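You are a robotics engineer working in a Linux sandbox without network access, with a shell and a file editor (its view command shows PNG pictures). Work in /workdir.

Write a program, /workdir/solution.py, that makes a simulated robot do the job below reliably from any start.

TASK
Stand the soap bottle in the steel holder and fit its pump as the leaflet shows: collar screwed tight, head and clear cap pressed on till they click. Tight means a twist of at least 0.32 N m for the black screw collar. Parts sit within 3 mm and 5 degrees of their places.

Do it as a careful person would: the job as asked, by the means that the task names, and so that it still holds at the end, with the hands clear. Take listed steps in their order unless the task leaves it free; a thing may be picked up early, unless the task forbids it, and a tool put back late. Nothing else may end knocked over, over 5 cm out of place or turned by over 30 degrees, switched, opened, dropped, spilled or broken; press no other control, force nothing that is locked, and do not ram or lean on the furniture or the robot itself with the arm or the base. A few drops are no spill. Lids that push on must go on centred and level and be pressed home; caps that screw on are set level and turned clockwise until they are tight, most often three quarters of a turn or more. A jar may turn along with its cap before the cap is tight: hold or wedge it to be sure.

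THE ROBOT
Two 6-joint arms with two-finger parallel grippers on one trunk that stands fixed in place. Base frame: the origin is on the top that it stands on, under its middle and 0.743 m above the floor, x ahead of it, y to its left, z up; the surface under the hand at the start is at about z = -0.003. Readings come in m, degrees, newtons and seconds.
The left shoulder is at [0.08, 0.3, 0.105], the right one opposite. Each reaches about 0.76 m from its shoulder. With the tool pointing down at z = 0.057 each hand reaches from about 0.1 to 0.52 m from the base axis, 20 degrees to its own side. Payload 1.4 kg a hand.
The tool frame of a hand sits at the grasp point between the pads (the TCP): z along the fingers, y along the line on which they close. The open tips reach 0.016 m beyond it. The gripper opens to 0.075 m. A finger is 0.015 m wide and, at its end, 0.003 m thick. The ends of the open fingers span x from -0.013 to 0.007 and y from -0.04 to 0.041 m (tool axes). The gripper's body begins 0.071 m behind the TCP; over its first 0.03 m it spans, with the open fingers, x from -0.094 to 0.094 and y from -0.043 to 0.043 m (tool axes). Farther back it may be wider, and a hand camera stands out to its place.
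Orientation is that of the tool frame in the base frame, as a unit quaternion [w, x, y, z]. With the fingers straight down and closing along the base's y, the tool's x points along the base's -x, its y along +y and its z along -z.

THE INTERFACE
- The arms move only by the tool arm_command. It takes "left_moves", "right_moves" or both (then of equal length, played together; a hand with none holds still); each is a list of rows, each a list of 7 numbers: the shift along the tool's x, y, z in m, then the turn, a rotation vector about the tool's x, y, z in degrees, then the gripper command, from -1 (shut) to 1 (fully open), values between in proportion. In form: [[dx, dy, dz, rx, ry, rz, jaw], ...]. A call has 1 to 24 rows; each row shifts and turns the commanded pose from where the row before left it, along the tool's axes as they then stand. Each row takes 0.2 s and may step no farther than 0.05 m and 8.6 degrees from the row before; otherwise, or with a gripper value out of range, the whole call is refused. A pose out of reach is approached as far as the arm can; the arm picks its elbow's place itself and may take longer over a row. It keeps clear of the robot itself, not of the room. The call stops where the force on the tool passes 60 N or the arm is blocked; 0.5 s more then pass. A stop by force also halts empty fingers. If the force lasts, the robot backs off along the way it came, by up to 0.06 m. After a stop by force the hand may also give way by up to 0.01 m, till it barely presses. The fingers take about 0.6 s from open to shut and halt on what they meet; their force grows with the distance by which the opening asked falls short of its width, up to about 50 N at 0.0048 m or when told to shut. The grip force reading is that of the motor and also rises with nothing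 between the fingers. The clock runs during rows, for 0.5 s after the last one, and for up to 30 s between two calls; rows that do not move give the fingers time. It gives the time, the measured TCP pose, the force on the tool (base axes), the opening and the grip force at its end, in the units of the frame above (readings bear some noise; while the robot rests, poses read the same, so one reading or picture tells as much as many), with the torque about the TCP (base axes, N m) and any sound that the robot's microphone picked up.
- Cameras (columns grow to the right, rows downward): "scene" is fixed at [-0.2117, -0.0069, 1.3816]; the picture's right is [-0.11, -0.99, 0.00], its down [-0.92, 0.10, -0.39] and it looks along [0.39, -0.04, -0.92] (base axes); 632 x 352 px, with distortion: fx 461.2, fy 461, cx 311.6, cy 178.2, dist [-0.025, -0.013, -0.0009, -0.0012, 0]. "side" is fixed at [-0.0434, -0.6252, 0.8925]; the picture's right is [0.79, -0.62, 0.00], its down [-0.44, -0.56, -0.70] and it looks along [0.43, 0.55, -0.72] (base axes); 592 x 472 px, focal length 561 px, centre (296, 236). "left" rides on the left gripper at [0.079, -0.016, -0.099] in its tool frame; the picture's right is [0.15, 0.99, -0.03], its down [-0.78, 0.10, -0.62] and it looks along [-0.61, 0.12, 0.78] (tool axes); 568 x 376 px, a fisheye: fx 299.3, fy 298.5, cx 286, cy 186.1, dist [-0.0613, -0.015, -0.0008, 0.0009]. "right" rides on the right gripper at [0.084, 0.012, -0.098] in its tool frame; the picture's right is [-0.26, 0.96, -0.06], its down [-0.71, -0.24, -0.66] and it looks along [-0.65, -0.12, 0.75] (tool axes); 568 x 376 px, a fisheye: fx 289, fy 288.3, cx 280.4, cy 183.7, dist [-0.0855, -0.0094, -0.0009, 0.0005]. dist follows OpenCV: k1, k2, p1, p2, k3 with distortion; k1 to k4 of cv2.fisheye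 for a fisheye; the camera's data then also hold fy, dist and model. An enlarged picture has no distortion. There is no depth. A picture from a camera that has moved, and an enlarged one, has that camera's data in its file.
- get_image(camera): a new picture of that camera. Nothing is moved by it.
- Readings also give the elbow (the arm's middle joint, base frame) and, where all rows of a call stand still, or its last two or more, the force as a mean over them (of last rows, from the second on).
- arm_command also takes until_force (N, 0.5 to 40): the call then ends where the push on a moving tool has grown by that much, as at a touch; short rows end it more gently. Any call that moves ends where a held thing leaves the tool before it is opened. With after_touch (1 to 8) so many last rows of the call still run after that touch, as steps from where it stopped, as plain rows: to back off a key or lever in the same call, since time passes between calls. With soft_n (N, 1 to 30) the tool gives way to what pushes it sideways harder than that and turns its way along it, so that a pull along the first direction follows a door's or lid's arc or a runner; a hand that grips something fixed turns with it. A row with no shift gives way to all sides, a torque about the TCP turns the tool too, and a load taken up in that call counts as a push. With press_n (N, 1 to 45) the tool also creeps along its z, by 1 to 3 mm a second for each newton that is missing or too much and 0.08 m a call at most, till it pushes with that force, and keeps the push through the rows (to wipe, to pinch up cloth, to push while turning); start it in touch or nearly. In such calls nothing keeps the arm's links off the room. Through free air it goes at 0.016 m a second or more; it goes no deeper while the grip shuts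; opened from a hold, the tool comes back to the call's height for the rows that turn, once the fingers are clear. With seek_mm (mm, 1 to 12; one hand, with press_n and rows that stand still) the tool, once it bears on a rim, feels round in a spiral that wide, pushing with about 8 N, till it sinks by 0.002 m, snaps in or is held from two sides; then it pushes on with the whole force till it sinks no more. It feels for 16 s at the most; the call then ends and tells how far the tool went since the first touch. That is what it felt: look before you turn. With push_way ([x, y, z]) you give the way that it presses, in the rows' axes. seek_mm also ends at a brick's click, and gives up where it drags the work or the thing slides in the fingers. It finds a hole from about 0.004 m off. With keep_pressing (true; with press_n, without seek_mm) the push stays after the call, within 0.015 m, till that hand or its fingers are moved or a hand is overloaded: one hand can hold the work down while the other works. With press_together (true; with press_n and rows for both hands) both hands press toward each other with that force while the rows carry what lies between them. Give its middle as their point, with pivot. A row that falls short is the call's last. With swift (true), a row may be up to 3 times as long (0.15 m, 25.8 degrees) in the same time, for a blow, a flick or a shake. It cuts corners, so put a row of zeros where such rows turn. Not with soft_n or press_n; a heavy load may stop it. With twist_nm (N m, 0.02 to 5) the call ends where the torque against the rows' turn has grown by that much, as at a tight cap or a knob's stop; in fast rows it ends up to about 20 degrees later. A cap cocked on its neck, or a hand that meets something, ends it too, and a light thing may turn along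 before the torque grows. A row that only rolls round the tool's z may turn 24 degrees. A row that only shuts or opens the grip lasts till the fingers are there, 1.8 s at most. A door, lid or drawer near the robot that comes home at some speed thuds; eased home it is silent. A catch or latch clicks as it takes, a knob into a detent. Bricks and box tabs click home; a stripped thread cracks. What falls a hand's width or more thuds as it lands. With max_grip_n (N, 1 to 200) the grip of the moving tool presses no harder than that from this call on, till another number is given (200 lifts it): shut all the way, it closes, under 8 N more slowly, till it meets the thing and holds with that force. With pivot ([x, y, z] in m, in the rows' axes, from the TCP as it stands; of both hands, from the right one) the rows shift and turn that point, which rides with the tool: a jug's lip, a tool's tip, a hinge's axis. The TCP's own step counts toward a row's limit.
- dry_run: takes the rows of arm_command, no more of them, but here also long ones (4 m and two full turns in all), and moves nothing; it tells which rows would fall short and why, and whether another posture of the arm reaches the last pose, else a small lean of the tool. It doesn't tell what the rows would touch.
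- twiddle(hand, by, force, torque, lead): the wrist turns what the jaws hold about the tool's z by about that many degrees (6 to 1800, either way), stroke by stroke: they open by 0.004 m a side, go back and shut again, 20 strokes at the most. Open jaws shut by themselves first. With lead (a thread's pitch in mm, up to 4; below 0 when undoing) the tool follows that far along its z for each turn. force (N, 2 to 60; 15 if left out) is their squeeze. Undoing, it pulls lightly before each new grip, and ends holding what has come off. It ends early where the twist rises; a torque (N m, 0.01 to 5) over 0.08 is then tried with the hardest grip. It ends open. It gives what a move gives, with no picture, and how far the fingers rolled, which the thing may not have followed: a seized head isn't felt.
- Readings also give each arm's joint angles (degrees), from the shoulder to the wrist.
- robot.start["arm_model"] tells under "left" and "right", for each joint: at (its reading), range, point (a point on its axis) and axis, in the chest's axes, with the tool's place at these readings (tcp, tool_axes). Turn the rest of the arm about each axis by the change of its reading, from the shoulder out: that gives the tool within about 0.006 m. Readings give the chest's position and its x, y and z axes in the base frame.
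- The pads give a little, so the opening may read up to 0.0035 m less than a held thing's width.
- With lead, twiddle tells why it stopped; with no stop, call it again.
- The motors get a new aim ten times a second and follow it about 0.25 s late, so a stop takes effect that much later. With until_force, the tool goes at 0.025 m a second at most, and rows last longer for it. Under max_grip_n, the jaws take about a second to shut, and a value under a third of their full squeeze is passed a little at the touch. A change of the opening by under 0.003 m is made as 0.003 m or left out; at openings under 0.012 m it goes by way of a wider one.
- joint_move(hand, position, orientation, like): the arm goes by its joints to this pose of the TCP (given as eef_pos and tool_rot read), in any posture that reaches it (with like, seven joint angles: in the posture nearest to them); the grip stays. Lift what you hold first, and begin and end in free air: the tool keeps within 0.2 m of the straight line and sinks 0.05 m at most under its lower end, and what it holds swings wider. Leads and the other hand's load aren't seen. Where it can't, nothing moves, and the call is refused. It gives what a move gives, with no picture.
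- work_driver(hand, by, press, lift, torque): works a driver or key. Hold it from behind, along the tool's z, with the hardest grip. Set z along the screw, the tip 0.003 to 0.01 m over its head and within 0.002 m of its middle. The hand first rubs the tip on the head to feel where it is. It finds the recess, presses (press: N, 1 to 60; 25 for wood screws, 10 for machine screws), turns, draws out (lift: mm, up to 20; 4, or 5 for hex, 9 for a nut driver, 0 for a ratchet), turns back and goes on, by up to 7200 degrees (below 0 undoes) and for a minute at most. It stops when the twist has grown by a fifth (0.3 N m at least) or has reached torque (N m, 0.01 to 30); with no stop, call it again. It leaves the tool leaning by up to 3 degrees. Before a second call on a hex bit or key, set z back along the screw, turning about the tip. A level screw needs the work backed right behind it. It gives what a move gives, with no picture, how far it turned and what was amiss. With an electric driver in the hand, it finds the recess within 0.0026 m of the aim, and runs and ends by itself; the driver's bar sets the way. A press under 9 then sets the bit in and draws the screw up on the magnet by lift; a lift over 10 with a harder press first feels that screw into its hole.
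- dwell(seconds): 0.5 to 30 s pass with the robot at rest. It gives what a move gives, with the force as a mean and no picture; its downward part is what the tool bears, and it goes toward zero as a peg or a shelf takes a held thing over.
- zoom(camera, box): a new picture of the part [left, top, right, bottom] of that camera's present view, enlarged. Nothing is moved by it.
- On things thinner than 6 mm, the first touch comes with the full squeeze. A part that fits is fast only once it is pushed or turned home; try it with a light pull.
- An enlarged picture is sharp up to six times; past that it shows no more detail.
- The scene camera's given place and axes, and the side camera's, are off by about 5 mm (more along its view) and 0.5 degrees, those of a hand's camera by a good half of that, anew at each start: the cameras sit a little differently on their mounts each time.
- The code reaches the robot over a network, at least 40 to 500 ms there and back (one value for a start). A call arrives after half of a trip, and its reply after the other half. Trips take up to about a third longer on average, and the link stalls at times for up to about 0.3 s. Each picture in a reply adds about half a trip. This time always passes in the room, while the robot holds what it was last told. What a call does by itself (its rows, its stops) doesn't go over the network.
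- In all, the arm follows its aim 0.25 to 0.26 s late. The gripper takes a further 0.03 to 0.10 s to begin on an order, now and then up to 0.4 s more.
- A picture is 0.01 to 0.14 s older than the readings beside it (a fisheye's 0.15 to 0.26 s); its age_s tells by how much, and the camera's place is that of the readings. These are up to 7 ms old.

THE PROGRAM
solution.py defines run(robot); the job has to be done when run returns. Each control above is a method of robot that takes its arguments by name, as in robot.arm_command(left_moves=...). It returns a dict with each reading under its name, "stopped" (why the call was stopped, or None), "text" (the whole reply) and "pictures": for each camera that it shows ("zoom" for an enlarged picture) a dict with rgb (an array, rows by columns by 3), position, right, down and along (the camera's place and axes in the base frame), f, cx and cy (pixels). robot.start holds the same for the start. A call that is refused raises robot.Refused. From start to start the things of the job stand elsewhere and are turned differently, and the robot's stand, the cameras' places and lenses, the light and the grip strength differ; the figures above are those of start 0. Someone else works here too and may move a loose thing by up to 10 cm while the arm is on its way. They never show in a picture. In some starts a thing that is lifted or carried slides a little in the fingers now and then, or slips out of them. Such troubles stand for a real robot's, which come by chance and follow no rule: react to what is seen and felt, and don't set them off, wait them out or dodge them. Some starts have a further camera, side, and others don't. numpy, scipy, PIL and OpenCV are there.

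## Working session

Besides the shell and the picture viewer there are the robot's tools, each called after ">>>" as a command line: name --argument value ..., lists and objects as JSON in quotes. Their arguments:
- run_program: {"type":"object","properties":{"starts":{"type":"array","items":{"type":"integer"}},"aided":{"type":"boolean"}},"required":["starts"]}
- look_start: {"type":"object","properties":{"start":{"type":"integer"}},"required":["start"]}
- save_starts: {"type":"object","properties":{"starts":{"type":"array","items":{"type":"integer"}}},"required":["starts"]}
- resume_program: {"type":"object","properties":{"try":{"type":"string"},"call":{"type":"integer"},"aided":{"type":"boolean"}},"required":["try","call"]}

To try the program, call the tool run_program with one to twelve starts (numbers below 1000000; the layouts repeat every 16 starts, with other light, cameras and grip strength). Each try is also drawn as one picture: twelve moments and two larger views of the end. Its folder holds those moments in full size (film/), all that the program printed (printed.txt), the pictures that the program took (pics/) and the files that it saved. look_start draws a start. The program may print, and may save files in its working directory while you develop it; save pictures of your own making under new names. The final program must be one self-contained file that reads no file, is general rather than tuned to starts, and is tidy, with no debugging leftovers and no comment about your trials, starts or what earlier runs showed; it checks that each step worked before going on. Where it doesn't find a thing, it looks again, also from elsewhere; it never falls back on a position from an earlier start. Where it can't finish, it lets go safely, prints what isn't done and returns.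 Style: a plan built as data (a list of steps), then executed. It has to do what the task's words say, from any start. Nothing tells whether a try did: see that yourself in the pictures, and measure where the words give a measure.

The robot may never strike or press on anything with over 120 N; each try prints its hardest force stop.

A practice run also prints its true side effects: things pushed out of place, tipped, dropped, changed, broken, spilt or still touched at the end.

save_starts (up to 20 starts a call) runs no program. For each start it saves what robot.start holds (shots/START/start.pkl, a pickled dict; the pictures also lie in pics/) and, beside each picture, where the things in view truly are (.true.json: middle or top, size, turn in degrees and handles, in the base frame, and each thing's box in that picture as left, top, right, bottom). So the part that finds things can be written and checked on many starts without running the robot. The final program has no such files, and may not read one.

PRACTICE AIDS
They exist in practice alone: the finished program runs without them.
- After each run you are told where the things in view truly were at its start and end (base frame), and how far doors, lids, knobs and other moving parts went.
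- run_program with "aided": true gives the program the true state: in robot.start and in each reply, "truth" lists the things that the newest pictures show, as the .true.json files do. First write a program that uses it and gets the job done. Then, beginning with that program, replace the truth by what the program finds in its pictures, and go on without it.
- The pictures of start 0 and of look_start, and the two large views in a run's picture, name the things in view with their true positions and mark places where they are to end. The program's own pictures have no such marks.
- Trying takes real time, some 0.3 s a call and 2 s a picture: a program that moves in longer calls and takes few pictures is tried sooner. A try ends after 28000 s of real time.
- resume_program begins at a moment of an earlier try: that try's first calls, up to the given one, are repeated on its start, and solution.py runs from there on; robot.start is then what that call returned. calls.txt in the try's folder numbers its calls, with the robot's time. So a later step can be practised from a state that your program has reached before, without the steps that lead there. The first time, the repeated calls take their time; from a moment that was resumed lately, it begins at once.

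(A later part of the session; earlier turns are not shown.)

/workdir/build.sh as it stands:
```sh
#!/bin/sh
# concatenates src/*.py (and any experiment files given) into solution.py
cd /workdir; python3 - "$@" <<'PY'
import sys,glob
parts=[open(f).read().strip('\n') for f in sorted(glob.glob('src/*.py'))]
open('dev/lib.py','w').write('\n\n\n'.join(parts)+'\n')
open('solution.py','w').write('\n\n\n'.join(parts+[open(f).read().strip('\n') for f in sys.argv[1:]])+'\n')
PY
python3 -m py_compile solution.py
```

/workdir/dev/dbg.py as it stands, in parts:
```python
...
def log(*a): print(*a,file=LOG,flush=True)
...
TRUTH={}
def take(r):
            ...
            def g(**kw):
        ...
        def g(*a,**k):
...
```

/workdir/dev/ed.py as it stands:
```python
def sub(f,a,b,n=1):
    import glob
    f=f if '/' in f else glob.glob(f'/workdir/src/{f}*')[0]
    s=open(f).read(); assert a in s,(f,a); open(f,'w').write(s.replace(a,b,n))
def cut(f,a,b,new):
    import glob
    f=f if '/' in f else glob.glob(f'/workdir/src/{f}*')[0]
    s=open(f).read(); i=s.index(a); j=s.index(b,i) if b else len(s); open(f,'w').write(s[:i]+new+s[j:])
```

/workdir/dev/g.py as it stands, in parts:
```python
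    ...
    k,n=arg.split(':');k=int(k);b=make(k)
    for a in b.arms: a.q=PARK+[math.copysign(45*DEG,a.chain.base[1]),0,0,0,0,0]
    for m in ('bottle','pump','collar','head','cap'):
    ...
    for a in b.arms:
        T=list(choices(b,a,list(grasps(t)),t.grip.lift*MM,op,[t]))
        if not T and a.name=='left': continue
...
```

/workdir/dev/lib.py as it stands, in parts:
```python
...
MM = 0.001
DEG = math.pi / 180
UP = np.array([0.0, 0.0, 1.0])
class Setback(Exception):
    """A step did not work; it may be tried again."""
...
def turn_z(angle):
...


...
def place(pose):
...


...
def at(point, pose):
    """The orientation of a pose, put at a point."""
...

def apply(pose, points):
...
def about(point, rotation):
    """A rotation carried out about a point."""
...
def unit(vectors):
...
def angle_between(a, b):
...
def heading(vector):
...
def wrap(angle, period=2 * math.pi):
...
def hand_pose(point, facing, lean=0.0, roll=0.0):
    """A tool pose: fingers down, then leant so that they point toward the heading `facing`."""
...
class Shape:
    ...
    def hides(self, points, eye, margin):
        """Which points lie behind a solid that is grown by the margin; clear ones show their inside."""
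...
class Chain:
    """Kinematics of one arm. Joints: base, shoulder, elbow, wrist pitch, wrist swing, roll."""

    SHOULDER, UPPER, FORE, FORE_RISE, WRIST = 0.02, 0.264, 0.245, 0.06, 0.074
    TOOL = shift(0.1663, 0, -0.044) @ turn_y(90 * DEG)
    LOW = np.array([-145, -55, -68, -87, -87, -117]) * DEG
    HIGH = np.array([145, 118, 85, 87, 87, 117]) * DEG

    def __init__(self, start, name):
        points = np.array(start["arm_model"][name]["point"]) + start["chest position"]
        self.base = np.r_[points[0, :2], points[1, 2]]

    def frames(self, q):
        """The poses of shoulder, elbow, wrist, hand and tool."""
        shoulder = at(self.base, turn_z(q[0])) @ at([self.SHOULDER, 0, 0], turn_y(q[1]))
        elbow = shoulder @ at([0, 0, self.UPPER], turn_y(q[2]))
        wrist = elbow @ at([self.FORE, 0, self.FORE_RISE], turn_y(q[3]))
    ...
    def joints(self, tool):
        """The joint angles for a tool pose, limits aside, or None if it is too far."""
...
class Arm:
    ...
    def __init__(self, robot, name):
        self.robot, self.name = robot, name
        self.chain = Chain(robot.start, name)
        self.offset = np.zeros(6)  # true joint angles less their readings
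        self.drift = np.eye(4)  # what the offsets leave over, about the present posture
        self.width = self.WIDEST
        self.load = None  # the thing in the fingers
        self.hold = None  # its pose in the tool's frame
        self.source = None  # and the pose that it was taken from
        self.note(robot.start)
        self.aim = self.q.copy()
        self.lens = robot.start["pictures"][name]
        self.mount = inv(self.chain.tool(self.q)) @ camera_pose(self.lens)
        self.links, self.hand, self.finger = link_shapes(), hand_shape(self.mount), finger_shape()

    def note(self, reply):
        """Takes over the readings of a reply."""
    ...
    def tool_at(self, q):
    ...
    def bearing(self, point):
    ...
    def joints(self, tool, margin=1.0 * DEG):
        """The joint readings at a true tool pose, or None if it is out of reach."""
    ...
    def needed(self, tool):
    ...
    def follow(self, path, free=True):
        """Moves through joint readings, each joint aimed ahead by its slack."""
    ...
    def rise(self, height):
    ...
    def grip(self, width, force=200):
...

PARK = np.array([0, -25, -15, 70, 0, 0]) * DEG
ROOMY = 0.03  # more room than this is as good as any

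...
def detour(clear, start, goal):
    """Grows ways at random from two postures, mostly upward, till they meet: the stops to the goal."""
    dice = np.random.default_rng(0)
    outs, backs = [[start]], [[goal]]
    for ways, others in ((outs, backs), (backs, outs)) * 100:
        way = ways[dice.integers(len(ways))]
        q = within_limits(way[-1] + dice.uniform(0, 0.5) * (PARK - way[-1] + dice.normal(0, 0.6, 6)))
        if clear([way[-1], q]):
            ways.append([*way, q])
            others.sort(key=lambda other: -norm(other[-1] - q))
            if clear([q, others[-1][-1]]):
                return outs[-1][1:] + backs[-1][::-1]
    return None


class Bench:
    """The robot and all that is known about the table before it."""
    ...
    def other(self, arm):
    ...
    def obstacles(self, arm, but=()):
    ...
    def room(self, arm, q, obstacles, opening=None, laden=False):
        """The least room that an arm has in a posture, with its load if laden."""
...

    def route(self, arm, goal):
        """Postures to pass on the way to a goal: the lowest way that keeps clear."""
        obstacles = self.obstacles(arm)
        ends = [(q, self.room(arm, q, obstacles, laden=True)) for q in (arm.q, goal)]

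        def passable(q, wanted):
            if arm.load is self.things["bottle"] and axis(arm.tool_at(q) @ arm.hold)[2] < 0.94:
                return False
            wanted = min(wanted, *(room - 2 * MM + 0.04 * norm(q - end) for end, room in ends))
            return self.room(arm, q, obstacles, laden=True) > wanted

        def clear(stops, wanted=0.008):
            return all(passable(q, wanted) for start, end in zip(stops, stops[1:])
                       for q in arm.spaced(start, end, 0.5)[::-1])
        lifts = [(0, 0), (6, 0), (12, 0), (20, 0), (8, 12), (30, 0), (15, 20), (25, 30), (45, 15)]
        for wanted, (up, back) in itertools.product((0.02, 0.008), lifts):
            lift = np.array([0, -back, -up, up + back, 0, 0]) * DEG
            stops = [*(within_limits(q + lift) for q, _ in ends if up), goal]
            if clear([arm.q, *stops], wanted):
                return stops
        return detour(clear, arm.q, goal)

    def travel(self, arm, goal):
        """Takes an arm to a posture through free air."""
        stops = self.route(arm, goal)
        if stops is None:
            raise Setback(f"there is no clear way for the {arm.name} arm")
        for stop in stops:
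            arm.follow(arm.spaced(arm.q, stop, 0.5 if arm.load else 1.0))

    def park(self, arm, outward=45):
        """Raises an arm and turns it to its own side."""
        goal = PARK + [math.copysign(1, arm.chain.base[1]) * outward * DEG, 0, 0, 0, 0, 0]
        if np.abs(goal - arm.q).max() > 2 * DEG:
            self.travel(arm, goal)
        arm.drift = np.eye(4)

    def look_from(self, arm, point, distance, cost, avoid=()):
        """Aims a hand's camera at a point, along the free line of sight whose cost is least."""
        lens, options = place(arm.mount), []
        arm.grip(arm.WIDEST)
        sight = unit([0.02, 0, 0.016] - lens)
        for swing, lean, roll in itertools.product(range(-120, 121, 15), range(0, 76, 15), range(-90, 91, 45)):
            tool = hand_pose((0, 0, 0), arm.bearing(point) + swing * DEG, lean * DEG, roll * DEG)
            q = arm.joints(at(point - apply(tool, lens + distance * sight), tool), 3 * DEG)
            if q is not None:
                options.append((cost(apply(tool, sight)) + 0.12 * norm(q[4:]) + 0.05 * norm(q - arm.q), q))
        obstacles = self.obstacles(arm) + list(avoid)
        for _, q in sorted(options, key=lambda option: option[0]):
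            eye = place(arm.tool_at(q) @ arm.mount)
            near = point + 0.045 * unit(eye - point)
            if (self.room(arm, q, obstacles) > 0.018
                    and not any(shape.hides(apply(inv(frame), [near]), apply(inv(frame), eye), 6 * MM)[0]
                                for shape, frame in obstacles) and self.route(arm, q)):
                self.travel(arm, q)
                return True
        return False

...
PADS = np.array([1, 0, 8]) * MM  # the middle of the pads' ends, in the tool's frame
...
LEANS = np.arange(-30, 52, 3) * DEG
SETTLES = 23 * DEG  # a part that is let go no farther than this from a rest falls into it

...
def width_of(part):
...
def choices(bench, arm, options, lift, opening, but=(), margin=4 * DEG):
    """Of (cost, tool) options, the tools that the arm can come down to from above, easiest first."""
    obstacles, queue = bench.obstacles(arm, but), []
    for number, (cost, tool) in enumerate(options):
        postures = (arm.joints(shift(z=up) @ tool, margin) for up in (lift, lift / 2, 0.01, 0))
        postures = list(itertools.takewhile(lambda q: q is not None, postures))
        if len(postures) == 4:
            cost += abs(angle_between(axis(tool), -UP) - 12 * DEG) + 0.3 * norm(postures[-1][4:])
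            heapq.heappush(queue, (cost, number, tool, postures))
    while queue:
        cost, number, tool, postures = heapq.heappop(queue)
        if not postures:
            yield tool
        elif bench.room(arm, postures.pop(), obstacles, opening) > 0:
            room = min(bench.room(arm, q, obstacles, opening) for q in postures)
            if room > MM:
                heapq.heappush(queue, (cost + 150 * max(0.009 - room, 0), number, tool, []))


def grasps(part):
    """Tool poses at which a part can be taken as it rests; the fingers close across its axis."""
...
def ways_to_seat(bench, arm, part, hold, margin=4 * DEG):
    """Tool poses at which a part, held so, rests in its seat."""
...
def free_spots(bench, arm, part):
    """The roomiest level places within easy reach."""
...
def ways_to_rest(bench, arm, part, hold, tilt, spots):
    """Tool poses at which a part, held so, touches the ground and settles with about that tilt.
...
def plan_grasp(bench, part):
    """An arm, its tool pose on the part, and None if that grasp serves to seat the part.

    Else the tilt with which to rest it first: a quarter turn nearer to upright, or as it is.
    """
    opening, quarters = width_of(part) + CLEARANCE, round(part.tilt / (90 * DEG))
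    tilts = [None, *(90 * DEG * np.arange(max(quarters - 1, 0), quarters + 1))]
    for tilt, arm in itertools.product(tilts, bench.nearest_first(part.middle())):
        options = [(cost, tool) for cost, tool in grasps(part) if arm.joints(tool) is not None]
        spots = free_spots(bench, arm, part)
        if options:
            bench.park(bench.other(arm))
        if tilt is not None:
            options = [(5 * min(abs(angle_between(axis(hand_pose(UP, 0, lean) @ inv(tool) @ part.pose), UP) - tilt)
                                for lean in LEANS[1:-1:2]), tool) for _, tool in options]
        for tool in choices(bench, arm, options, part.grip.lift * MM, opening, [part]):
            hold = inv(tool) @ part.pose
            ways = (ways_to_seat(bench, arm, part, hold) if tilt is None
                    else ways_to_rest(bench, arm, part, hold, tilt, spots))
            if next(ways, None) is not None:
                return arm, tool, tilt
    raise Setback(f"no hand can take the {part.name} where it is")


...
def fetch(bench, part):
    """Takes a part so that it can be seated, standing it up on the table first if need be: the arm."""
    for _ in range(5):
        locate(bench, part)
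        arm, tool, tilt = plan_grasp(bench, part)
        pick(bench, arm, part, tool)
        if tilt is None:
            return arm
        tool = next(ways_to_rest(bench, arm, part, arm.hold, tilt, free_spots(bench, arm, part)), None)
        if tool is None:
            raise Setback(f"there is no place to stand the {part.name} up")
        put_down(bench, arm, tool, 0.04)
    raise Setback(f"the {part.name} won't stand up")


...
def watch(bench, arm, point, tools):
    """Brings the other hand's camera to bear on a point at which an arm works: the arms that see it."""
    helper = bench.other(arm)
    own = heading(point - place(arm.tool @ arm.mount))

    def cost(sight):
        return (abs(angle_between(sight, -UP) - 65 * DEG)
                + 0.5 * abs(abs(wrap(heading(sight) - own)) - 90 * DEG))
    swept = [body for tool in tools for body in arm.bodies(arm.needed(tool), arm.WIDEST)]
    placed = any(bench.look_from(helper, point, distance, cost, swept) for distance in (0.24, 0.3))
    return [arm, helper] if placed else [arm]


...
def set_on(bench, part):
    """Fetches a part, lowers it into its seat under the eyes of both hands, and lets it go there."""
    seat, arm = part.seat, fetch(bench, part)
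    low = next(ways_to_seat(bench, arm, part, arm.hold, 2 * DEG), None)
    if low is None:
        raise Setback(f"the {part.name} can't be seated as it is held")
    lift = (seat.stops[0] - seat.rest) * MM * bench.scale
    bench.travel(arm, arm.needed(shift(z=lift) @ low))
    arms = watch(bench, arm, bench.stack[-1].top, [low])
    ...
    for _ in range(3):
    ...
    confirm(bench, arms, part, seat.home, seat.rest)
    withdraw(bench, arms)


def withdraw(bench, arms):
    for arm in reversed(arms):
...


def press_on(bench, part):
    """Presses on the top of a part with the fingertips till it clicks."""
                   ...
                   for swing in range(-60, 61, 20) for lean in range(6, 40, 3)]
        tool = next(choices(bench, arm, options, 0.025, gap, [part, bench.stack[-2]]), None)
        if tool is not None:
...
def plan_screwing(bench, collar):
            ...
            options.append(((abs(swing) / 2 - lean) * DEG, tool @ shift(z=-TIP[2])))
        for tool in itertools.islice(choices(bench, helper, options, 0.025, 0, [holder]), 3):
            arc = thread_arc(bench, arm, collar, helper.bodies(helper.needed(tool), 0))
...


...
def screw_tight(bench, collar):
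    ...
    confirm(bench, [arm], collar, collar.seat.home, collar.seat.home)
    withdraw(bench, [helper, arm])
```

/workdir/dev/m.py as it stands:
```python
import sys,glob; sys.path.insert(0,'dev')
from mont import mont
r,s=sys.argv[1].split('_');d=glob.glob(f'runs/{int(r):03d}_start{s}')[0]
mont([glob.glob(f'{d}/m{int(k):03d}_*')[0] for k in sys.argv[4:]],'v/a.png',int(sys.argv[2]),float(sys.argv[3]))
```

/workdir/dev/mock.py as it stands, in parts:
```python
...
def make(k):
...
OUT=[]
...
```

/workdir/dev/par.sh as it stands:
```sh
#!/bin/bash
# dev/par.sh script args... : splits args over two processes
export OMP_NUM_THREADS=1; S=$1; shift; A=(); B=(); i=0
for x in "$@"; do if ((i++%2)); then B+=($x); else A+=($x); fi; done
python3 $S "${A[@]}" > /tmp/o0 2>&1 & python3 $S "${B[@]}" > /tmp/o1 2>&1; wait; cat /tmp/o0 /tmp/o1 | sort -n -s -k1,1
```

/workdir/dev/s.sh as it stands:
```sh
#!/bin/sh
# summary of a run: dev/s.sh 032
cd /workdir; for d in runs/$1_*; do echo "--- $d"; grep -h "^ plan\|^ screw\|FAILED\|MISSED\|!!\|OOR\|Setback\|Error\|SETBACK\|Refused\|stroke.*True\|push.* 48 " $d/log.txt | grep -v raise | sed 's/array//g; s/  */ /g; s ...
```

```bash
cd /workdir && cat > /tmp/e.py <<'E'
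import sys; sys.path.insert(0,'dev')
from ed import *
sub('70','def route(self, arm, goal):','def route(self, arm, goal, winding=False):')
sub('70','return detour(clear, arm.q, goal)','return detour(clear, arm.q, goal) if winding else None')
sub('70','stops = self.route(arm, goal)','stops = self.route(arm, goal, winding=True)')
cut('70','    def park(','    def look_from','''    def park(self, *arms):
        """Raises arms and turns them to their own sides, one that has a plain way there first."""
        away = [arm for arm in arms if np.abs(arm.parked - arm.q).max() > 2 * DEG]
        for arm in sorted(away, key=lambda arm: self.route(arm, arm.parked) is None):
            self.travel(arm, arm.parked)
        for arm in arms:
            arm.drift = np.eye(4)

''')
sub('70','PARK = np.array([0, -25, -15, 70, 0, 0]) * DEG\n','')
sub('70','(PARK - way[-1]','(Chain.RAISED - way[-1]')
sub('55','''117]) * DEG

    def __init__(self, start, name):''','''117]) * DEG
    RAISED = np.array([0, -25, -15, 70, 0, 0]) * DEG

    def __init__(self, start, name):''')
sub('55','''        self.offset = np.zeros(6)''','''        self.parked = Chain.RAISED + [math.copysign(45 * DEG, self.chain.base[1]), 0, 0, 0, 0, 0]
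        self.offset = np.zeros(6)''')
cut('88','def withdraw(','def press_on','')
sub('88','withdraw(bench, arms)','bench.park(*arms)',9)
sub('88','withdraw(bench, [helper, arm])','bench.park(arm, helper)')
sub('dev/g.py','PARK+[math.copysign(45*DEG,a.chain.base[1]),0,0,0,0,0]','a.parked')
E
python3 /tmp/e.py && ./build.sh dev/dbg.py dev/x15.py && time dev/par.sh dev/mock.py $(seq 0 15) $(seq 100 147) | grep "FAIL\|MONO\|narrow\|Err" | cut -c1-200
```

```text
5 |bot L11 |pum L29 |col R11 MONO |sc R180 |hea R11 |pr |cap R~90:9 (0) R15 |pr rows 1589 9s
8 |bot L11 MONO |pum L24 |col R11 |sc R180 |hea R~90:8 (0) R~0:29 (11) R11 |pr |cap R15 |pr rows 1698 15s
9 |bot L18 |pum L36 |col (narrow) R17 |sc R180 |hea R17 |pr |cap R15 |pr rows 1521 8s
14 |bot (narrow) L24 |pum R42 |col R18 |sc R156 |hea R18 |pr |cap R~90:2 (0) R15 |pr rows 1683 10s
15 |bot L11 |pum L36 MONO |col R11 |sc R180 |hea R11 |pr |cap R15 |pr rows 1500 8s
102 |bot L18 |pum L36 |col (narrow) R~90:30 (11) R~0:29 (12) R11 |sc R180 |hea R~90:29 (12) R~0:29 (12) R11 |pr |cap R18 |pr rows 2077 14s
104 |bot L11 MONO |pum L24 |col R11 |sc R180 |hea R29 |pr |cap R15 |pr rows 1535 9s
105 |bot L18 |pum L36 |col (narrow) R11 |sc R180 |hea R~0:29 (12) R11 |pr |cap R15 |pr rows 1672 9s
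110 |bot (narrow) L11 |pum R42 |col R~0:26 (11) R17 |sc L96 |hea R18 |pr |cap R24 |pr rows 1735 10s
111 |bot L11 |pum L36 MONO |col R17 |sc R180 |hea R11 |pr |cap R15 |pr rows 1493 8s
112 |bot L11 |pum L29 |col R~90:29 (15) R~0:29 (12) R12 MONO |sc R180 |hea R~90:29 (17) R~0:24 (15) R12 |pr |cap R~90:9 (0) R15 |pr rows 2251 16s
114 |bot L12 |pum L29 |col R18 |sc R144 |hea R18 |pr |cap (narrow) L48 MONO |pr rows 1476 11s
120 |bot L11 MONO |pum L29 |col R~90:29 (17) R~0:29 (11) R11 |sc R180 |hea R12 |pr |cap R15 |pr rows 1685 12s
121 |bot L18 |pum L36 |col R~90:29 (20) R~90:14 (0) L51 MONO |sc R180 |hea R~90:29 (11) R~0:29 (8) R11 |pr |cap R15 |pr rows 2099 17s
124 |bot L11 |pum L29 |col R~90:8 (0) R~0:29 (11) R24 MONO |sc L168 |hea R~90:48 (11) R~0:29 (9) R23 |pr |cap L20 |pr rows 2148 15s
125 |bot L17 |pum L29 |col R18 |sc L180 |hea (narrow) R29 |pr |cap R~90:9 (0) R15 |pr rows 1694 10s
126 |bot L11 |pum R36 |col R~0:29 (12) R17 |sc L108 FAIL there is no clear way for the right arm ['screw_tight', 'park', 'travel'] rows 1226 10s
127 |bot L11 |pum L36 MONO |col R~90:29 (14) R~0:29 (12) R11 |sc R180 |hea R11 |pr |cap R15 |pr rows 1802 29s
133 |bot L11 |pum L29 |col R11 MONO |sc R180 |hea R12 |pr |cap R18 |pr rows 1470 9s
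134 |bot L18 |pum L36 |col R17 MONO |sc R180 |hea R18 |pr |cap R15 |pr rows 1542 11s
136 |bot L11 MONO |pum L24 |col R11 |sc R180 |hea R~90:11 (0) R~0:29 (12) R12 |pr |cap R15 |pr rows 1754 13s
142 |bot L11 |pum R42 |col R17 MONO |sc L108 |hea R~90:29 (12) R~0:29 (8) R17 |pr |cap R~90:15 (0) R15 |pr rows 2175 15s
143 |bot L11 |pum L36 MONO |col R11 |sc R180 |hea R~0:48 (12) R12 |pr |cap R18 |pr rows 1567 11s
144 |bot L11 |pum L29 |col R18 |sc R180 |hea FAIL no hand can take the head where it is ['set_on', 'fetch', 'h', 'plan_grasp'] rows 966 7s
146 |bot L12 |pum L29 |col R17 MONO |sc R144 |hea R18 |pr |cap R29 MONO |pr rows 1428 13s
147 |bot L11 |pum L29 |col R~90:9 (0) R~0:29 (8) R17 |sc R132 |hea R24 |pr |cap (narrow) R24 |pr rows 1691 15s
real	6m30.221s
user	12m55.726s
sys	0m0.669s
```

```bash
cd /workdir && cat > /tmp/g4.py <<'E'
import sys; sys.path.insert(0,'dev')
import mock
from mock import *
from collections import Counter
LF=Bench.look_from
def lf(self,arm,point,distance,cost,avoid=()):
    r=LF(self,arm,point,distance,cost,avoid)
    if avoid:
        if r:
            s=point-place(arm.tool@arm.mount);o=self.other(arm);OUT.append('[%d %d]'%(90-angle_between(s,-UP)/DEG,abs(wrap(heading(s)-heading(point-place(o.tool@o.mount))))/DEG));return r
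        lens=place(arm.mount);sight=unit([0.02,0,0.016]-lens);C=Counter();O=self.obstacles(arm)+list(avoid)
        for swing, lean, roll in itertools.product(range(-120, 121, 15), range(0, 76, 15), range(-90, 91, 45)):
            tool = hand_pose((0, 0, 0), arm.bearing(point) + swing * DEG, lean * DEG, roll * DEG)
            q = arm.joints(at(point - apply(tool, lens + distance * sight), tool), 3 * DEG)
            if q is None: continue
            eye = place(arm.tool_at(q) @ arm.mount);near = point + 0.045 * unit(eye - point)
            C['room' if self.room(arm,q,O)<=.018 else 'hid' if any(s.hides(apply(inv(f),[near]),apply(inv(f),eye),.006)[0] for s,f in O) else 'route']+=1
        OUT.append(str((dict(C),self.other(arm).q/DEG,arm.q/DEG)))
    return r
Bench.look_from=lf
for k in map(int,sys.argv[1:]):
    b=mock.B=make(k);OUT.clear()
    for a in b.arms: a.rise(.03);a.rise(.06)
    b.park(*b.arms)
    for f,n in ((set_on,'bottle'),(set_on,'pump'),(set_on,'collar'),(screw_tight,'collar'),(set_on,'head'),(press_on,'head'),(set_on,'cap'),(press_on,'cap')):
        OUT.append('|'+n[:3]);b.robot.floor=width_of(b.things[n])-.001 if f is not press_on else 0;f(b,b.things[n])
    print(k,*OUT)
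E
dev/par.sh /tmp/g4.py 5 8 15 0 | sed 's/array//g; s/  */ /g'
```

```text
0 |bot L11 ({'room': 228}, ([-59., 29., -23., 73., -7., 37.]), ([-45., -25., -15., 70., 0., -0.])) [11 99] |pum L29 [0 125] |col R18 [-12 128] |col R180 |hea R18 [19 116] |hea [2 95] |cap R~90:27 (0) R15 [27 89] |cap [19 88]
5 |bot L11 ({'room': 235, 'route': 1}, ([-56., 25., -12., 67., 1., -12.]), ([-45., -25., -15., 70., 0., -0.])) [34 105] |pum L29 [15 108] |col R11 ({'room': 105, 'hid': 3}, ([ 67., 13., -12., 84., -12., -97.]), ([ 45., -25., -15., 70., 0., 0.])) ({'room': 51, 'hid': 6, 'route': 1}, ([ 67., 13., -12., 84., -12., -97.]), ([ 45., -25., -15., 70., 0., 0.])) MONO |col R180 |hea R11 [20 98] |hea [0 94] |cap R~90:9 (0) R15 [24 91] |cap [18 98]
8 |bot L11 ({'room': 230}, ([-68., 34., -19., 81., 14., 76.]), ([-45., -25., -15., 70., 0., -0.])) ({'room': 116}, ([-68., 34., -19., 81., 14., 76.]), ([-45., -25., -15., 70., 0., -0.])) MONO |pum L24 [0 122] |col R11 [21 42] |col R180 |hea R~90:8 (0) R~0:29 (11) R11 [21 88] |hea [1 94] |cap R15 [26 87] |cap [21 86]
15 |bot L11 ({'room': 215}, ([-62., 46., -47., 81., 2., -15.]), ([-45., -25., -15., 70., 0., -0.])) [26 44] |pum L36 ({'room': 90, 'route': 1}, ([-63., 25., -41., 71., 2., -5.]), ([-45., -25., -15., 70., -0., 0.])) ({'room': 13, 'route': 1, 'hid': 1}, ([-63., 25., -41., 71., 2., -5.]), ([-45., -25., -15., 70., -0., 0.])) MONO |col R11 ({'room': 117}, ([ 63., -3., 5., 85., -13., -89.]), ([ 45., -25., -15., 70., 0., -0.])) [-2 175] |col R180 |hea R11 [17 100] |hea [1 93] |cap R15 [24 99] |cap [17 83]
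```

```bash
cd /workdir && cat > /tmp/e.py <<'E'
import sys; sys.path.insert(0,'dev')
from ed import *
sub('85','"""Of (cost, tool) options, the tools that the arm can come down to from above, easiest first."""','"""The (cost, tool) options that the arm can come down to, easiest first, with its strain added."""')
sub('85','            yield tool\n        elif','            yield cost, tool\n        elif')
cut('85','        for tool in choices(bench, arm, options, part.grip.lift','    raise Setback(f"no hand can take','''        least, best = np.inf, None
        for cost, tool in choices(bench, arm, options, part.grip.lift * MM, opening, [part]):
            if cost > least or tilt is not None and best is not None:
                break
            hold = inv(tool) @ part.pose
            ways = (ways_to_seat(bench, arm, part, hold) if tilt is None
                    else ways_to_rest(bench, arm, part, hold, tilt, spots))
            cost += 2 * next(ways, NO_WAY)[0]
            if cost < least:
                least, best = cost, tool
        if best is not None:
            return arm, best, tilt
''')
sub('85','SETTLES =','NO_WAY = np.inf, None\nSETTLES =')
sub('85','tool = next(ways_to_rest(bench, arm, part, arm.hold, tilt, free_spots(bench, arm, part)), None)','_, tool = next(ways_to_rest(bench, arm, part, arm.hold, tilt, free_spots(bench, arm, part)), NO_WAY)')
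sub('88','low = next(ways_to_seat(bench, arm, part, arm.hold, 2 * DEG), None)','_, low = next(ways_to_seat(bench, arm, part, arm.hold, 2 * DEG), NO_WAY)')
sub('88','tool = next(choices(bench, arm, options, 0.025, gap, [part, bench.stack[-2]]), None)','_, tool = next(choices(bench, arm, options, 0.025, gap, [part, bench.stack[-2]]), NO_WAY)')
sub('88','for tool in itertools.islice','for _, tool in itertools.islice')
sub('88','for distance in (0.24, 0.3))','for distance in (0.24, 0.3, 0.37, 0.19))')
cut('70','    def park(','    def look_from','''    def park(self, *arms):
        """Raises arms and turns them to their own sides, one that has a free way there first."""
        away = [arm for arm in arms if np.abs(arm.parked - arm.q).max() > 2 * DEG]
        for winding in (True, False) * (len(away) > 1):
            away.sort(key=lambda arm: self.route(arm, arm.parked, winding) is None)
        for arm in away:
            self.travel(arm, arm.parked)
        for arm in arms:
            arm.drift = np.eye(4)

''')
sub('dev/g.py','T=list(choices(b,a,list(grasps(t)),t.grip.lift*MM,op,[t]))','T=[x for _,x in choices(b,a,list(grasps(t)),t.grip.lift*MM,op,[t])]')
E
python3 /tmp/e.py && ./build.sh dev/dbg.py dev/x15.py && time dev/par.sh dev/mock.py $(seq 0 15) 126 146 144 124| cut -c1-200
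```

```text
0 |bot L11 |pum L29 |col R18 |sc R180 |hea R18 |pr |cap R~90:27 (0) R29 |pr rows 1581 14s
1 |bot L18 |pum L36 |col R18 |sc R180 |hea R18 |pr |cap R20 |pr rows 1451 13s
2 |bot L12 |pum L29 |col R18 |sc R144 |hea R18 |pr |cap R~90:15 (0) R29 |pr rows 1630 20s
3 |bot L11 |pum L29 |col R18 |sc R180 |hea R~0:29 (8) R17 |pr |cap R29 |pr rows 1625 19s
4 |bot L11 |pum L29 |col R12 |sc R180 |hea R11 |pr |cap R29 |pr rows 1496 15s
5 |bot L11 |pum L29 |col R11 |sc R180 |hea R11 |pr |cap R~90:9 (0) R24 |pr rows 1596 14s
6 |bot L18 |pum L36 |col R18 |sc R180 |hea R18 |pr |cap R29 |pr rows 1509 16s
7 |bot L29 |pum L42 |col R12 |sc R126 |hea R18 |pr |cap R~90:15 (0) R29 |pr rows 1538 16s
8 |bot L11 |pum L24 |col R12 |sc R180 |hea R~90:8 (0) R~0:29 (12) R11 |pr |cap R15 |pr rows 1723 17s
9 |bot L18 |pum L36 |col (narrow) R17 |sc R180 |hea R17 |pr |cap R26 |pr rows 1525 14s
10 |bot L12 |pum L24 |col R12 |sc R180 |hea R12 |pr |cap R29 |pr rows 1517 13s
11 |bot L18 |pum L36 |col R18 |sc R180 |hea R18 |pr |cap R~90:8 (0) R29 |pr rows 1620 15s
12 |bot L11 |pum L24 |col R24 |sc L180 |hea R24 |pr |cap R~90:20 (0) R29 |pr rows 1608 13s
13 |bot L11 |pum L24 |col R30 |sc L180 |hea R18 |pr |cap R39 |pr rows 1548 12s
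14 |bot (narrow) L24 |pum R42 |col R18 |sc R156 |hea R18 |pr |cap R~90:2 (0) R29 |pr rows 1687 13s
15 |bot L11 |pum L36 MONO |col R11 |sc R180 |hea R11 |pr |cap R29 |pr rows 1453 11s
124 |bot L11 |pum L29 |col R~90:8 (0) R~0:29 (11) R23 |sc L168 |hea R~90:48 (12) R~0:29 (8) R23 |pr |cap L39 |pr rows 2149 20s
126 |bot L24 |pum R36 |col R~0:29 (12) R17 |sc L108 FAIL there is no clear way for the right arm ['screw_tight', 'park', 'travel'] rows 1159 14s
144 |bot L11 |pum L29 |col R12 |sc R180 |hea FAIL no hand can take the head where it is ['set_on', 'fetch', 'h', 'plan_grasp'] rows 978 8s
146 |bot L12 |pum L29 |col R18 |sc R144 |hea R18 |pr |cap R24 |pr rows 1444 17s
real	2m37.658s
user	5m5.784s
sys	0m0.268s
```

>>> run_program --starts '[3,5]' --aided true

```text
start 3: the program ran to its end; ended at 664 s after 541 calls; force stops 0; side effects: the hand isn't clear of pump engine; picture: runs/033_start3/film.png
truly, at the start (base frame, m): steel holder middle [0.347, -0.025, 0.01], turned -172.0 degrees; hand soap bottle middle [0.398, 0.126, 0.054], turned -74.0 degrees; foaming pump middle [0.379, 0.215, 0.074], turned -2.0 degrees; black screw collar middle [0.324, -0.324, 0.014], turned -112.0 degrees; white pump head middle [0.385, -0.228, 0.004], turned 2.0 degrees; clear cap middle [0.188, -0.305, 0.012], turned 0.0 degrees; pump leaflet middle [0.533, -0.291, 0.135], turned -95.0 degrees; bottle board middle [0.336, 0.181, 0.048], turned -89.0 degrees; cap board middle [0.31, -0.314, -0.002], turned -89.0 degrees
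truly, at the end (base frame, m): steel holder middle [0.327, -0.059, 0.01], turned 88.0 degrees; hand soap bottle middle [0.327, -0.06, 0.057], turned 87.0 degrees; foaming pump middle [0.327, -0.06, 0.081], turned -150.0 degrees; black screw collar middle [0.327, -0.06, 0.11], turned -121.0 degrees; white pump head middle [0.385, -0.228, 0.004], turned 2.0 degrees; clear cap middle [0.188, -0.305, 0.012], turned 0.0 degrees; bottle board middle [0.336, 0.181, 0.048], turned -89.0 degrees; cap board middle [0.31, -0.314, -0.002], turned -89.0 degrees; pump leaflet middle [0.533, -0.291, 0.135], turned -95.0 degrees

start 5: the program ran to its end; ended at 873 s after 643 calls; force stops 0; side effects: none; picture: runs/033_start5/film.png
truly, at the start (base frame, m): steel holder middle [0.269, -0.022, 0.01], turned -45.0 degrees; hand soap bottle middle [0.317, 0.114, 0.055], turned 4.0 degrees; foaming pump middle [0.371, 0.209, 0.075], turned -115.0 degrees; black screw collar middle [0.221, -0.213, 0.015], turned -38.0 degrees; white pump head middle [0.294, -0.299, 0.012], turned 9.0 degrees; clear cap middle [0.317, -0.22, 0.021], turned -17.0 degrees; pump leaflet middle [0.509, -0.394, 0.131], turned -82.0 degrees; bottle board middle [0.325, 0.178, 0.049], turned -93.0 degrees; cap board middle [0.271, -0.274, -0.002], turned -100.0 degrees
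truly, at the end (base frame, m): steel holder middle [0.269, -0.022, 0.01], turned -45.0 degrees; hand soap bottle middle [0.269, -0.022, 0.058], turned -47.0 degrees; foaming pump middle [0.269, -0.022, 0.083], turned -152.0 degrees; black screw collar middle [0.269, -0.022, 0.112], turned -52.0 degrees; white pump head middle [0.271, -0.021, 0.152], turned 132.0 degrees; clear cap middle [0.269, -0.022, 0.143], turned -69.0 degrees; pump leaflet middle [0.509, -0.394, 0.131], turned -82.0 degrees
```

```bash
cd /workdir; dev/s.sh 033; sed -n '/== screw/,$p' runs/033_start3/log.txt | cut -c1-220; sed -n '/== press_on head/,$p' runs/033_start5/log.txt | sed 's/array//g; s/  */ /g' | cut -c1-150
```

```text
--- runs/033_start3
SURVEY MISSED head
 plan bottle left direct q [-27 21 -0 57 7 -41] lean 11
 plan pump left direct q [-16 -8 24 41 2 -4] lean 29
 plan collar right direct q [-5 -5 42 33 1 -4] lean 17
 screw right arc 168 helper [-77 36 6 36 57 11]
 stroke 529 True 35 38 49 44 40 41 43 40 41 17 33 42 20 40 42 52 42 46 45 45 32 32 43 42 45 45 42 39 41 44 46 44 44 48 43 47 42 46
<run_path>.Setback: the collar isn't seen where it should be
TRUE holder[327 -59 10] y88 t0 bottle[ 0 -1 47] y87 t0 pump[ 0 -1 71] y-150 t0 collar[ 0 -1 100] y-121 t0 head[ 58 -169 -6] y2 t90 cap[-139 -246 2] y0 t90
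--- runs/033_start5
 plan bottle left direct q [-34 9 15 56 8 -39] lean 11
 plan pump left direct q [-15 -7 23 44 -2 4] lean 29
 plan collar right direct q [ 28 -19 54 43 -9 23] lean 17
 screw left arc 168 helper [ 23 35 3 64 49 -15]
 stroke 408 True 10 6 9 11 13 5 12 13 12 6 13 14 13 45 51 49 66 F [ 0.5 -2.4 1.8]
 plan head right direct q [ 4 -2 40 52 -18 69] lean 18
 !! [688.1, 510] None snap
 push 510 48 click F [ 1.9 2.5 37 ]
 plan cap right direct q [ 34 -17 62 14 -35 33] lean 48
 !! [855.5, 631] None snap
 push 631 48 click F [ 0.6 0.1 16.6]
TRUE holder[269 -22 10] y-45 t0 bottle[ 0 0 48] y-47 t0 pump[ 0 0 73] y-152 t0 collar[ 0 0 102] y-52 t0 head[ 2 1 142] y132 t2 cap[ 0 0 133] y-69 t0
== screw_tight collar [363.1, 278] cpu 45
 screw right arc 168 helper [-77.  36.   6.  36.  57.  11.]
  push 293 20  F [-0.1  1.8 25.7]
  meas 297 collar #36 sc [0.63] [0.78] side 0.7 z -5.2 tilt 0.4 spin 0.0 hold [ 8.1  0.3 50.4]
  meas 300 collar #37 sc [0.65] [0.78] side 0.7 z -4.9 tilt 0.3 spin 0.0 hold [1.  1.3 9.4]
  gripped 35.8
  stroke 323 False 14 11 14 9 12 11 16 11 11 12 11 13 14 15 9 8 14 12 11 8 F [-3.5 -5.4  0.6]
  meas 329 collar #38 sc [0.64] [0.8] side 1.0 z -6.0 tilt 0.2 spin 0.0 hold [2.6 1.  9.5]
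  gripped 36.2
  stroke 355 False 11 13 8 8 13 10 13 11 15 11 16 10 17 13 12 10 9 10 10 11 F [-4.6 -6.9  0.1]
  meas 361 collar #39 sc [0.65] [0.8] side 0.8 z -7.6 tilt 0.3 spin 0.0 hold [ 3.4 -0.3 11.2]
  gripped 35.8
  stroke 384 False 7 16 11 15 9 16 10 11 9 11 9 12 11 10 19 16 9 11 8 16 F [ 1.1 -0.6 -0.8]
  meas 390 collar #40 sc [0.64] [0.77] side 0.8 z -9.0 tilt 0.3 spin 0.0 hold [ 1.3 -0.   8.3]
  gripped 36.2
  stroke 411 False 9 14 11 11 11 8 13 16 10 7 16 13 11 11 7 16 9 13 8 14 F [ 0.4 -0.5 -0.1]
  meas 417 collar #41 sc [0.63] [0.76] side 0.6 z -10.4 tilt 0.4 spin 0.0 hold [ 2.9  0.9 10.9]
  gripped 35.8
  stroke 443 False 16 7 3 9 11 14 18 17 9 14 12 12 16 16 13 13 14 11 8 8 F [-4.  -4.   0.5]
  meas 449 collar #42 sc [0.64] [0.76] side 0.6 z -11.4 tilt 0.4 spin 0.0 hold [ 1.9  0.  10. ]
  gripped 36.2
  stroke 474 False 16 9 9 11 12 8 12 13 8 7 15 15 13 13 8 10 9 15 14 34 F [-1.9 -5.6  0.2]
  meas 480 collar #43 sc [0.64] [0.78] side 0.8 z -12.8 tilt 0.3 spin 0.0 hold [ 4.4 -0.3 11.5]
  gripped 36.2
  stroke 529 True 35 38 49 44 40 41 43 40 41 17 33 42 20 40 42 52 42 46 45 45 32 32 43 42 45 45 42 39 41 44 46 44 44 48 43 47 42 46 43 44 38 43 63 F [-4.5 -9.3 -1.9]
  meas 537 collar #44 sc [0.14] [0.13] side 0.8 z -12.8 tilt 0.3 spin 0.0 hold [ 2.1 32.2 52.6]
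Traceback (most recent call last):
  File "solution.py", line 1894, in run
    f(b,b.things[n]);state(b)
    ~^^^^^^^^^^^^^^^
  File "solution.py", line 1844, in g
    try: r=f(*a,**k)
           ~^^^^^^^^
  File "solution.py", line 1789, in screw_tight
    confirm(bench, [arm], collar, collar.seat.home, collar.seat.home)
    ~~~~~~~^^^^^^^^^^^^^^^^^^^^^^^^^^^^^^^^^^^^^^^^^^^^^^^^^^^^^^^^^^
  File "solution.py", line 1645, in confirm
    measure(bench, arms, part, 3, bench.stack)
    ~~~~~~~^^^^^^^^^^^^^^^^^^^^^^^^^^^^^^^^^^^
  File "solution.py", line 1844, in g
    try: r=f(*a,**k)
           ~^^^^^^^^
  File "solution.py", line 1415, in measure
    raise Setback(f"the {part.name if seen[0] < 0.3 else stack[-1].name} isn't seen where it should be")
<run_path>.Setback: the collar isn't seen where it should be

TRUE holder[327 -59  10] y88 t0 bottle[ 0 -1 47] y87 t0 pump[ 0 -1 71] y-150 t0 collar[  0  -1 100] y-121 t0 head[  58 -169   -6] y2 t90 cap[-139 -246    2] y0 t90
== press_on head [657.6, 489] cpu 55
 watch ('right', ([ 51., 13., -19., 78., 1., -5.])) ('left', ([-13., 0., 27., 56., -74., -9.]))
 meas 494 head #54 sc [0.66 0.56] [0.62 0.59] side 0.2 z 34.1 tilt 0.7 spin -0.7 hold [21.5 -4.6 46.6]
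 meas 497 head #55 sc [0.67 0.63] [0.61 0.6 ] side 0.1 z 34.1 tilt 1.1 spin -0.5 hold [14.5 -1.7 33.1]
 !! [688.1, 510] None snap
 push 510 48 click F [ 1.9 2.5 37. ]
 meas 515 head #56 sc [0.7 0.65] [0.64 0.6 ] side 0.4 z 29.1 tilt 3.6 spin -0.4 hold [17.2 1.8 42.1]
TRUE holder[269 -22 10] y-45 t0 bottle[ 0 0 48] y-47 t0 pump[ 0 0 73] y-152 t0 collar[ 0 0 102] y-52 t0 head[ 2 1 142] y132 t4 cap[ 48 -198 11] y-11 t
== set_on cap [704.8, 519] cpu 59
 recog 526 cap #57 [0.46 0.5 ] sup 71 False [ 332. -215. 20.] t89 h164
 recog 532 cap #58 [0.47 0.49 0.58] sup 128 True [ 333. -215. 20.] t89 h164
 plan cap right direct q [ 34. -17. 62. 14. -35. 33.] lean 48
 meas 538 cap #59 sc [0.57] at [ 331.5 -214.9 18.2] t89 hold [32.6 -0.3 33.9]
 meas 540 cap #60 sc [0.63] at [ 331.3 -214.9 18.1] t89 hold [16.6 -0.5 21.1]
 meas 542 cap #61 sc [0.67] at [ 331.4 -214.3 17.9] t89 hold [2. 0.5 7.5]
 meas 550 cap #62 sc [0.52] at [ 332.6 -216.3 71.1] t91 hold [-0.1 -0.5 9.1]
 watch ('right', ([27., 9., 0., 81., 42., 89.])) ('left', ([-34., -18., 18., 60., -33., 87.]))
 meas 558 cap #63 sc [0.57 0.45] [0. 0.49] side 1.3 z 79.5 tilt 1.6 spin -0.0 hold [1.2 0.6 8. ]
 meas 563 cap #64 sc [0.52 0.56] [0. 0.52] side 1.9 z 80.6 tilt 1.2 spin -0.0 hold [1.7 0.9 7.5]
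 meas 566 cap #65 sc [0.5 0.56] [0. 0.5] side 1.5 z 79.2 tilt 1.6 spin -0.0 hold [ 1.6 -0. 8.4]
 meas 572 cap #66 sc [0.57 0.51] [0. 0.5] side 0.6 z 79.1 tilt 0.3 spin -0.0 hold [ 1.3 -0. 9. ]
 meas 578 cap #67 sc [0.58 0.39] [0. 0.59] side 1.5 z 64.1 tilt 1.2 spin -0.0 hold [ 1.2 -0.1 8.7]
 meas 584 cap #68 sc [0.54 0.51] [0. 0.61] side 0.6 z 64.8 tilt 1.4 spin -0.0 hold [ 0.8 -0.3 8.9]
 meas 587 cap #69 sc [0.7 0.58] [0.59 0.48] side 0.4 z 30.1 tilt 0.1 spin -0.0 hold [1.4 0. 8.1]
 push 589 3 F [1.2 0.8 4.2]
 meas 591 cap #70 sc [0.7 0.6] [0.63 0.51] side 0.1 z 20.3 tilt 0.8 spin -0.0 hold [ 1.4 -0. 7.5]
 push 593 4 F [-2.9 0.1 4.7]
 meas 599 cap #71 sc [0.76 0.62] [0.59 0.51] side 0.9 z 20.2 tilt 0.8 spin -0.0 hold [-21.9 -0.3 33.8]
TRUE holder[269 -22 10] y-45 t0 bottle[ 0 0 48] y-47 t0 pump[ 0 0 73] y-152 t0 collar[ 0 0 102] y-52 t0 head[ 2 1 142] y132 t3 cap[ 1 0 134] y-68 t0
== press_on cap [820.3, 604] cpu 70
 watch ('right', ([ 51., 12., -19., 79., -1., -6.])) ('left', ([-93., -22., 39., 38., 53., 40.]))
 meas 612 cap #72 sc [0.62 0.49] [0.44 0.49] side 0.4 z 19.8 tilt 0.3 spin -0.0 hold [23. 7.2 54.8]
 meas 615 cap #73 sc [0.64 0.48] [0.47 0.52] side 0.6 z 19.9 tilt 0.6 spin -0.0 hold [10.8 4.6 34.6]
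 !! [855.5, 631] None snap
 push 631 48 click F [ 0.6 0.1 16.6]
 meas 636 cap #74 sc [0.61 0.63] [0.48 0.51] side 0.2 z 18.3 tilt 0.2 spin -0.0 hold [20.1 0.2 47.4]
TRUE holder[269 -22 10] y-45 t0 bottle[ 0 0 48] y-47 t0 pump[ 0 0 73] y-152 t0 collar[ 0 0 102] y-52 t0 head[ 2 1 142] y132 t2 cap[ 0 0 133] y-69 t0
```

```bash
cd /workdir && ls runs/033_start3/film | head -20; sed -n '284,296p;480,490p' runs/033_start3/calls.txt | cut -c1-200; python3 dev/m.py 33_3 4 1 36 37 43 44
```

```text
00_0s.png
01_36s.png
02_71s.png
03_95s.png
04_129s.png
05_182s.png
06_226s.png
07_311s.png
08_383s.png
09_471s.png
10_656s.png
11_664s.png
284 369.9 s arm_command
285 371.4 s arm_command
286 372.6 s arm_command
287 377.0 s arm_command
288 378.4 s arm_command
289 380.2 s arm_command
290 381.4 s arm_command
291 382.6 s arm_command
292 383.8 s arm_command
293 384.9 s arm_command
294 386.1 s arm_command
295 387.3 s arm_command
296 388.2 s arm_command
480 603.0 s arm_command
481 604.5 s arm_command
482 604.6 s zoom
483 605.8 s arm_command
484 606.6 s arm_command
485 607.4 s arm_command
486 608.1 s arm_command
487 608.9 s arm_command
488 610.4 s arm_command
489 611.4 s arm_command
490 612.3 s arm_command
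```

View /workdir/v/a.png

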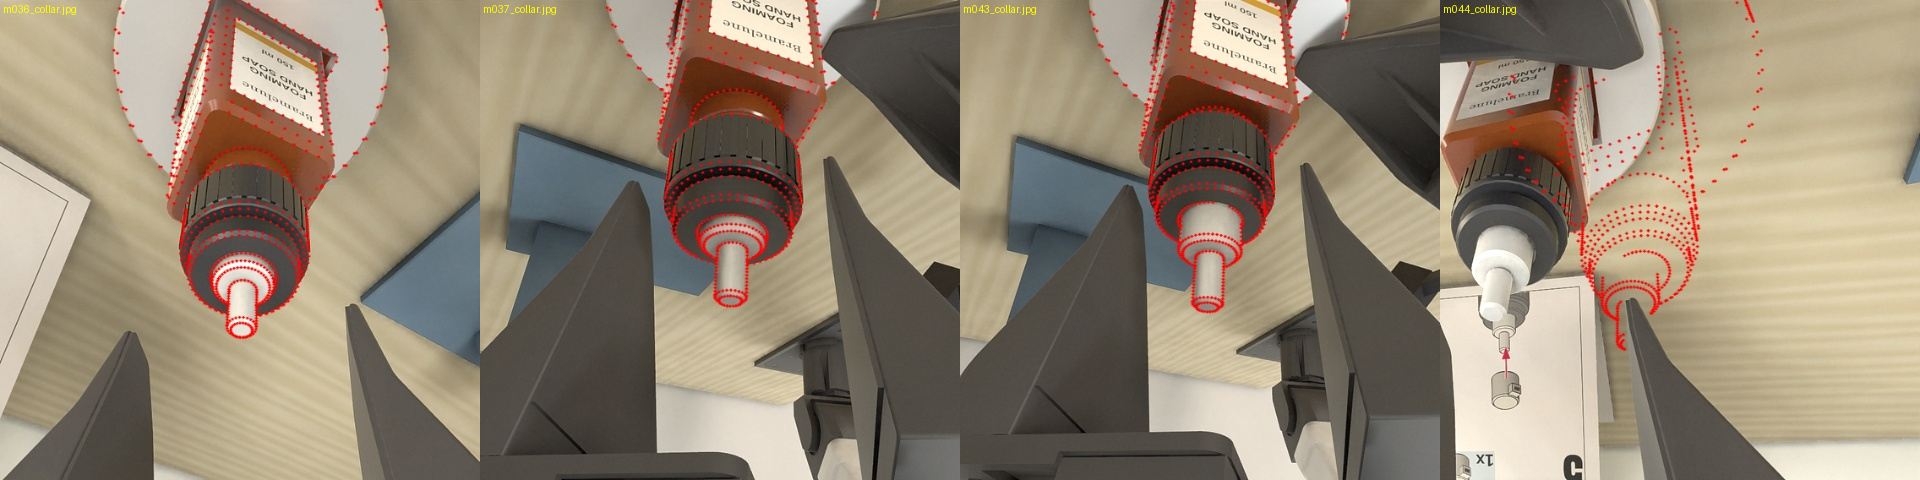

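```bash
cd /workdir
cat > dev/x16.py <<'E'
def run(robot):
    b=Bench(robot);L,R=b.arms;R.width=R.opening
    R.grip(0);c=apply(R.tool,PADS);start=R.tool;l0=place(L.tool)
    for k in range(1,17):
        R.follow([R.needed(about(c,turn_z(-(k-1+s)*4*DEG))@start) for s in (.5,1)],free=False)
        r=robot.get_image(camera='side' if 'side' in robot.start['pictures'] else 'scene');take(r);r=robot.dwell(seconds=.5);L.note(r)
        log(k*4,'Tz %.2f'%R.torque[2],'F',R.force,'d',((apply(R.tool,PADS)-c)*1000).round(),'helper F',L.force,((place(L.tool)-l0)*1000).round(),*[(TRUTH[n]['centre'][:2],TRUTH[n]['yaw']) for n in ('holder',)],TRUTH['bottle']['yaw'],TRUTH.get('collar',{}).get('yaw'))
E
sed -i 's/^    b=Bench(robot);L,R/    robot.start["pictures"]={c:robot.get_image(camera=c)["pictures"][c] for c in ("left","right","scene","side")};robot.start.setdefault("arm_model",pickle.load(open("\/workdir\/shots\/3\/start.pkl","rb"))["arm_model"])\n&/' dev/x16.py; ./build.sh dev/dbg.py dev/x16.py
```

```text
(no output)
```

>>> resume_program --try "033_start3" --call 487 --aided true

```text
start 3: the program ran to its end; ended at 646 s after 53 calls; force stops 0; side effects: pump holder is still touched; pump collar is still touched; picture: runs/034_start3/film.png
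truly, at the start (base frame, m): steel holder middle [0.347, -0.025, 0.01], turned -172.0 degrees; hand soap bottle middle [0.398, 0.126, 0.054], turned -74.0 degrees; foaming pump middle [0.379, 0.215, 0.074], turned -2.0 degrees; black screw collar middle [0.324, -0.324, 0.014], turned -112.0 degrees; white pump head middle [0.385, -0.228, 0.004], turned 2.0 degrees; clear cap middle [0.188, -0.305, 0.012], turned 0.0 degrees; pump leaflet middle [0.533, -0.291, 0.135], turned -95.0 degrees; bottle board middle [0.336, 0.181, 0.048], turned -89.0 degrees; cap board middle [0.31, -0.314, -0.002], turned -89.0 degrees
truly, at the end (base frame, m): steel holder middle [0.348, -0.043, 0.01], turned 149.0 degrees; hand soap bottle middle [0.347, -0.04, 0.058], turned 148.0 degrees; foaming pump middle [0.347, -0.04, 0.082], turned -89.0 degrees; black screw collar middle [0.346, -0.038, 0.111], turned -51.0 degrees; white pump head middle [0.385, -0.228, 0.004], turned 2.0 degrees; clear cap middle [0.188, -0.305, 0.012], turned 0.0 degrees; bottle board middle [0.336, 0.181, 0.048], turned -89.0 degrees; cap board middle [0.31, -0.314, -0.002], turned -89.0 degrees; pump leaflet middle [0.533, -0.291, 0.135], turned -95.0 degrees
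```

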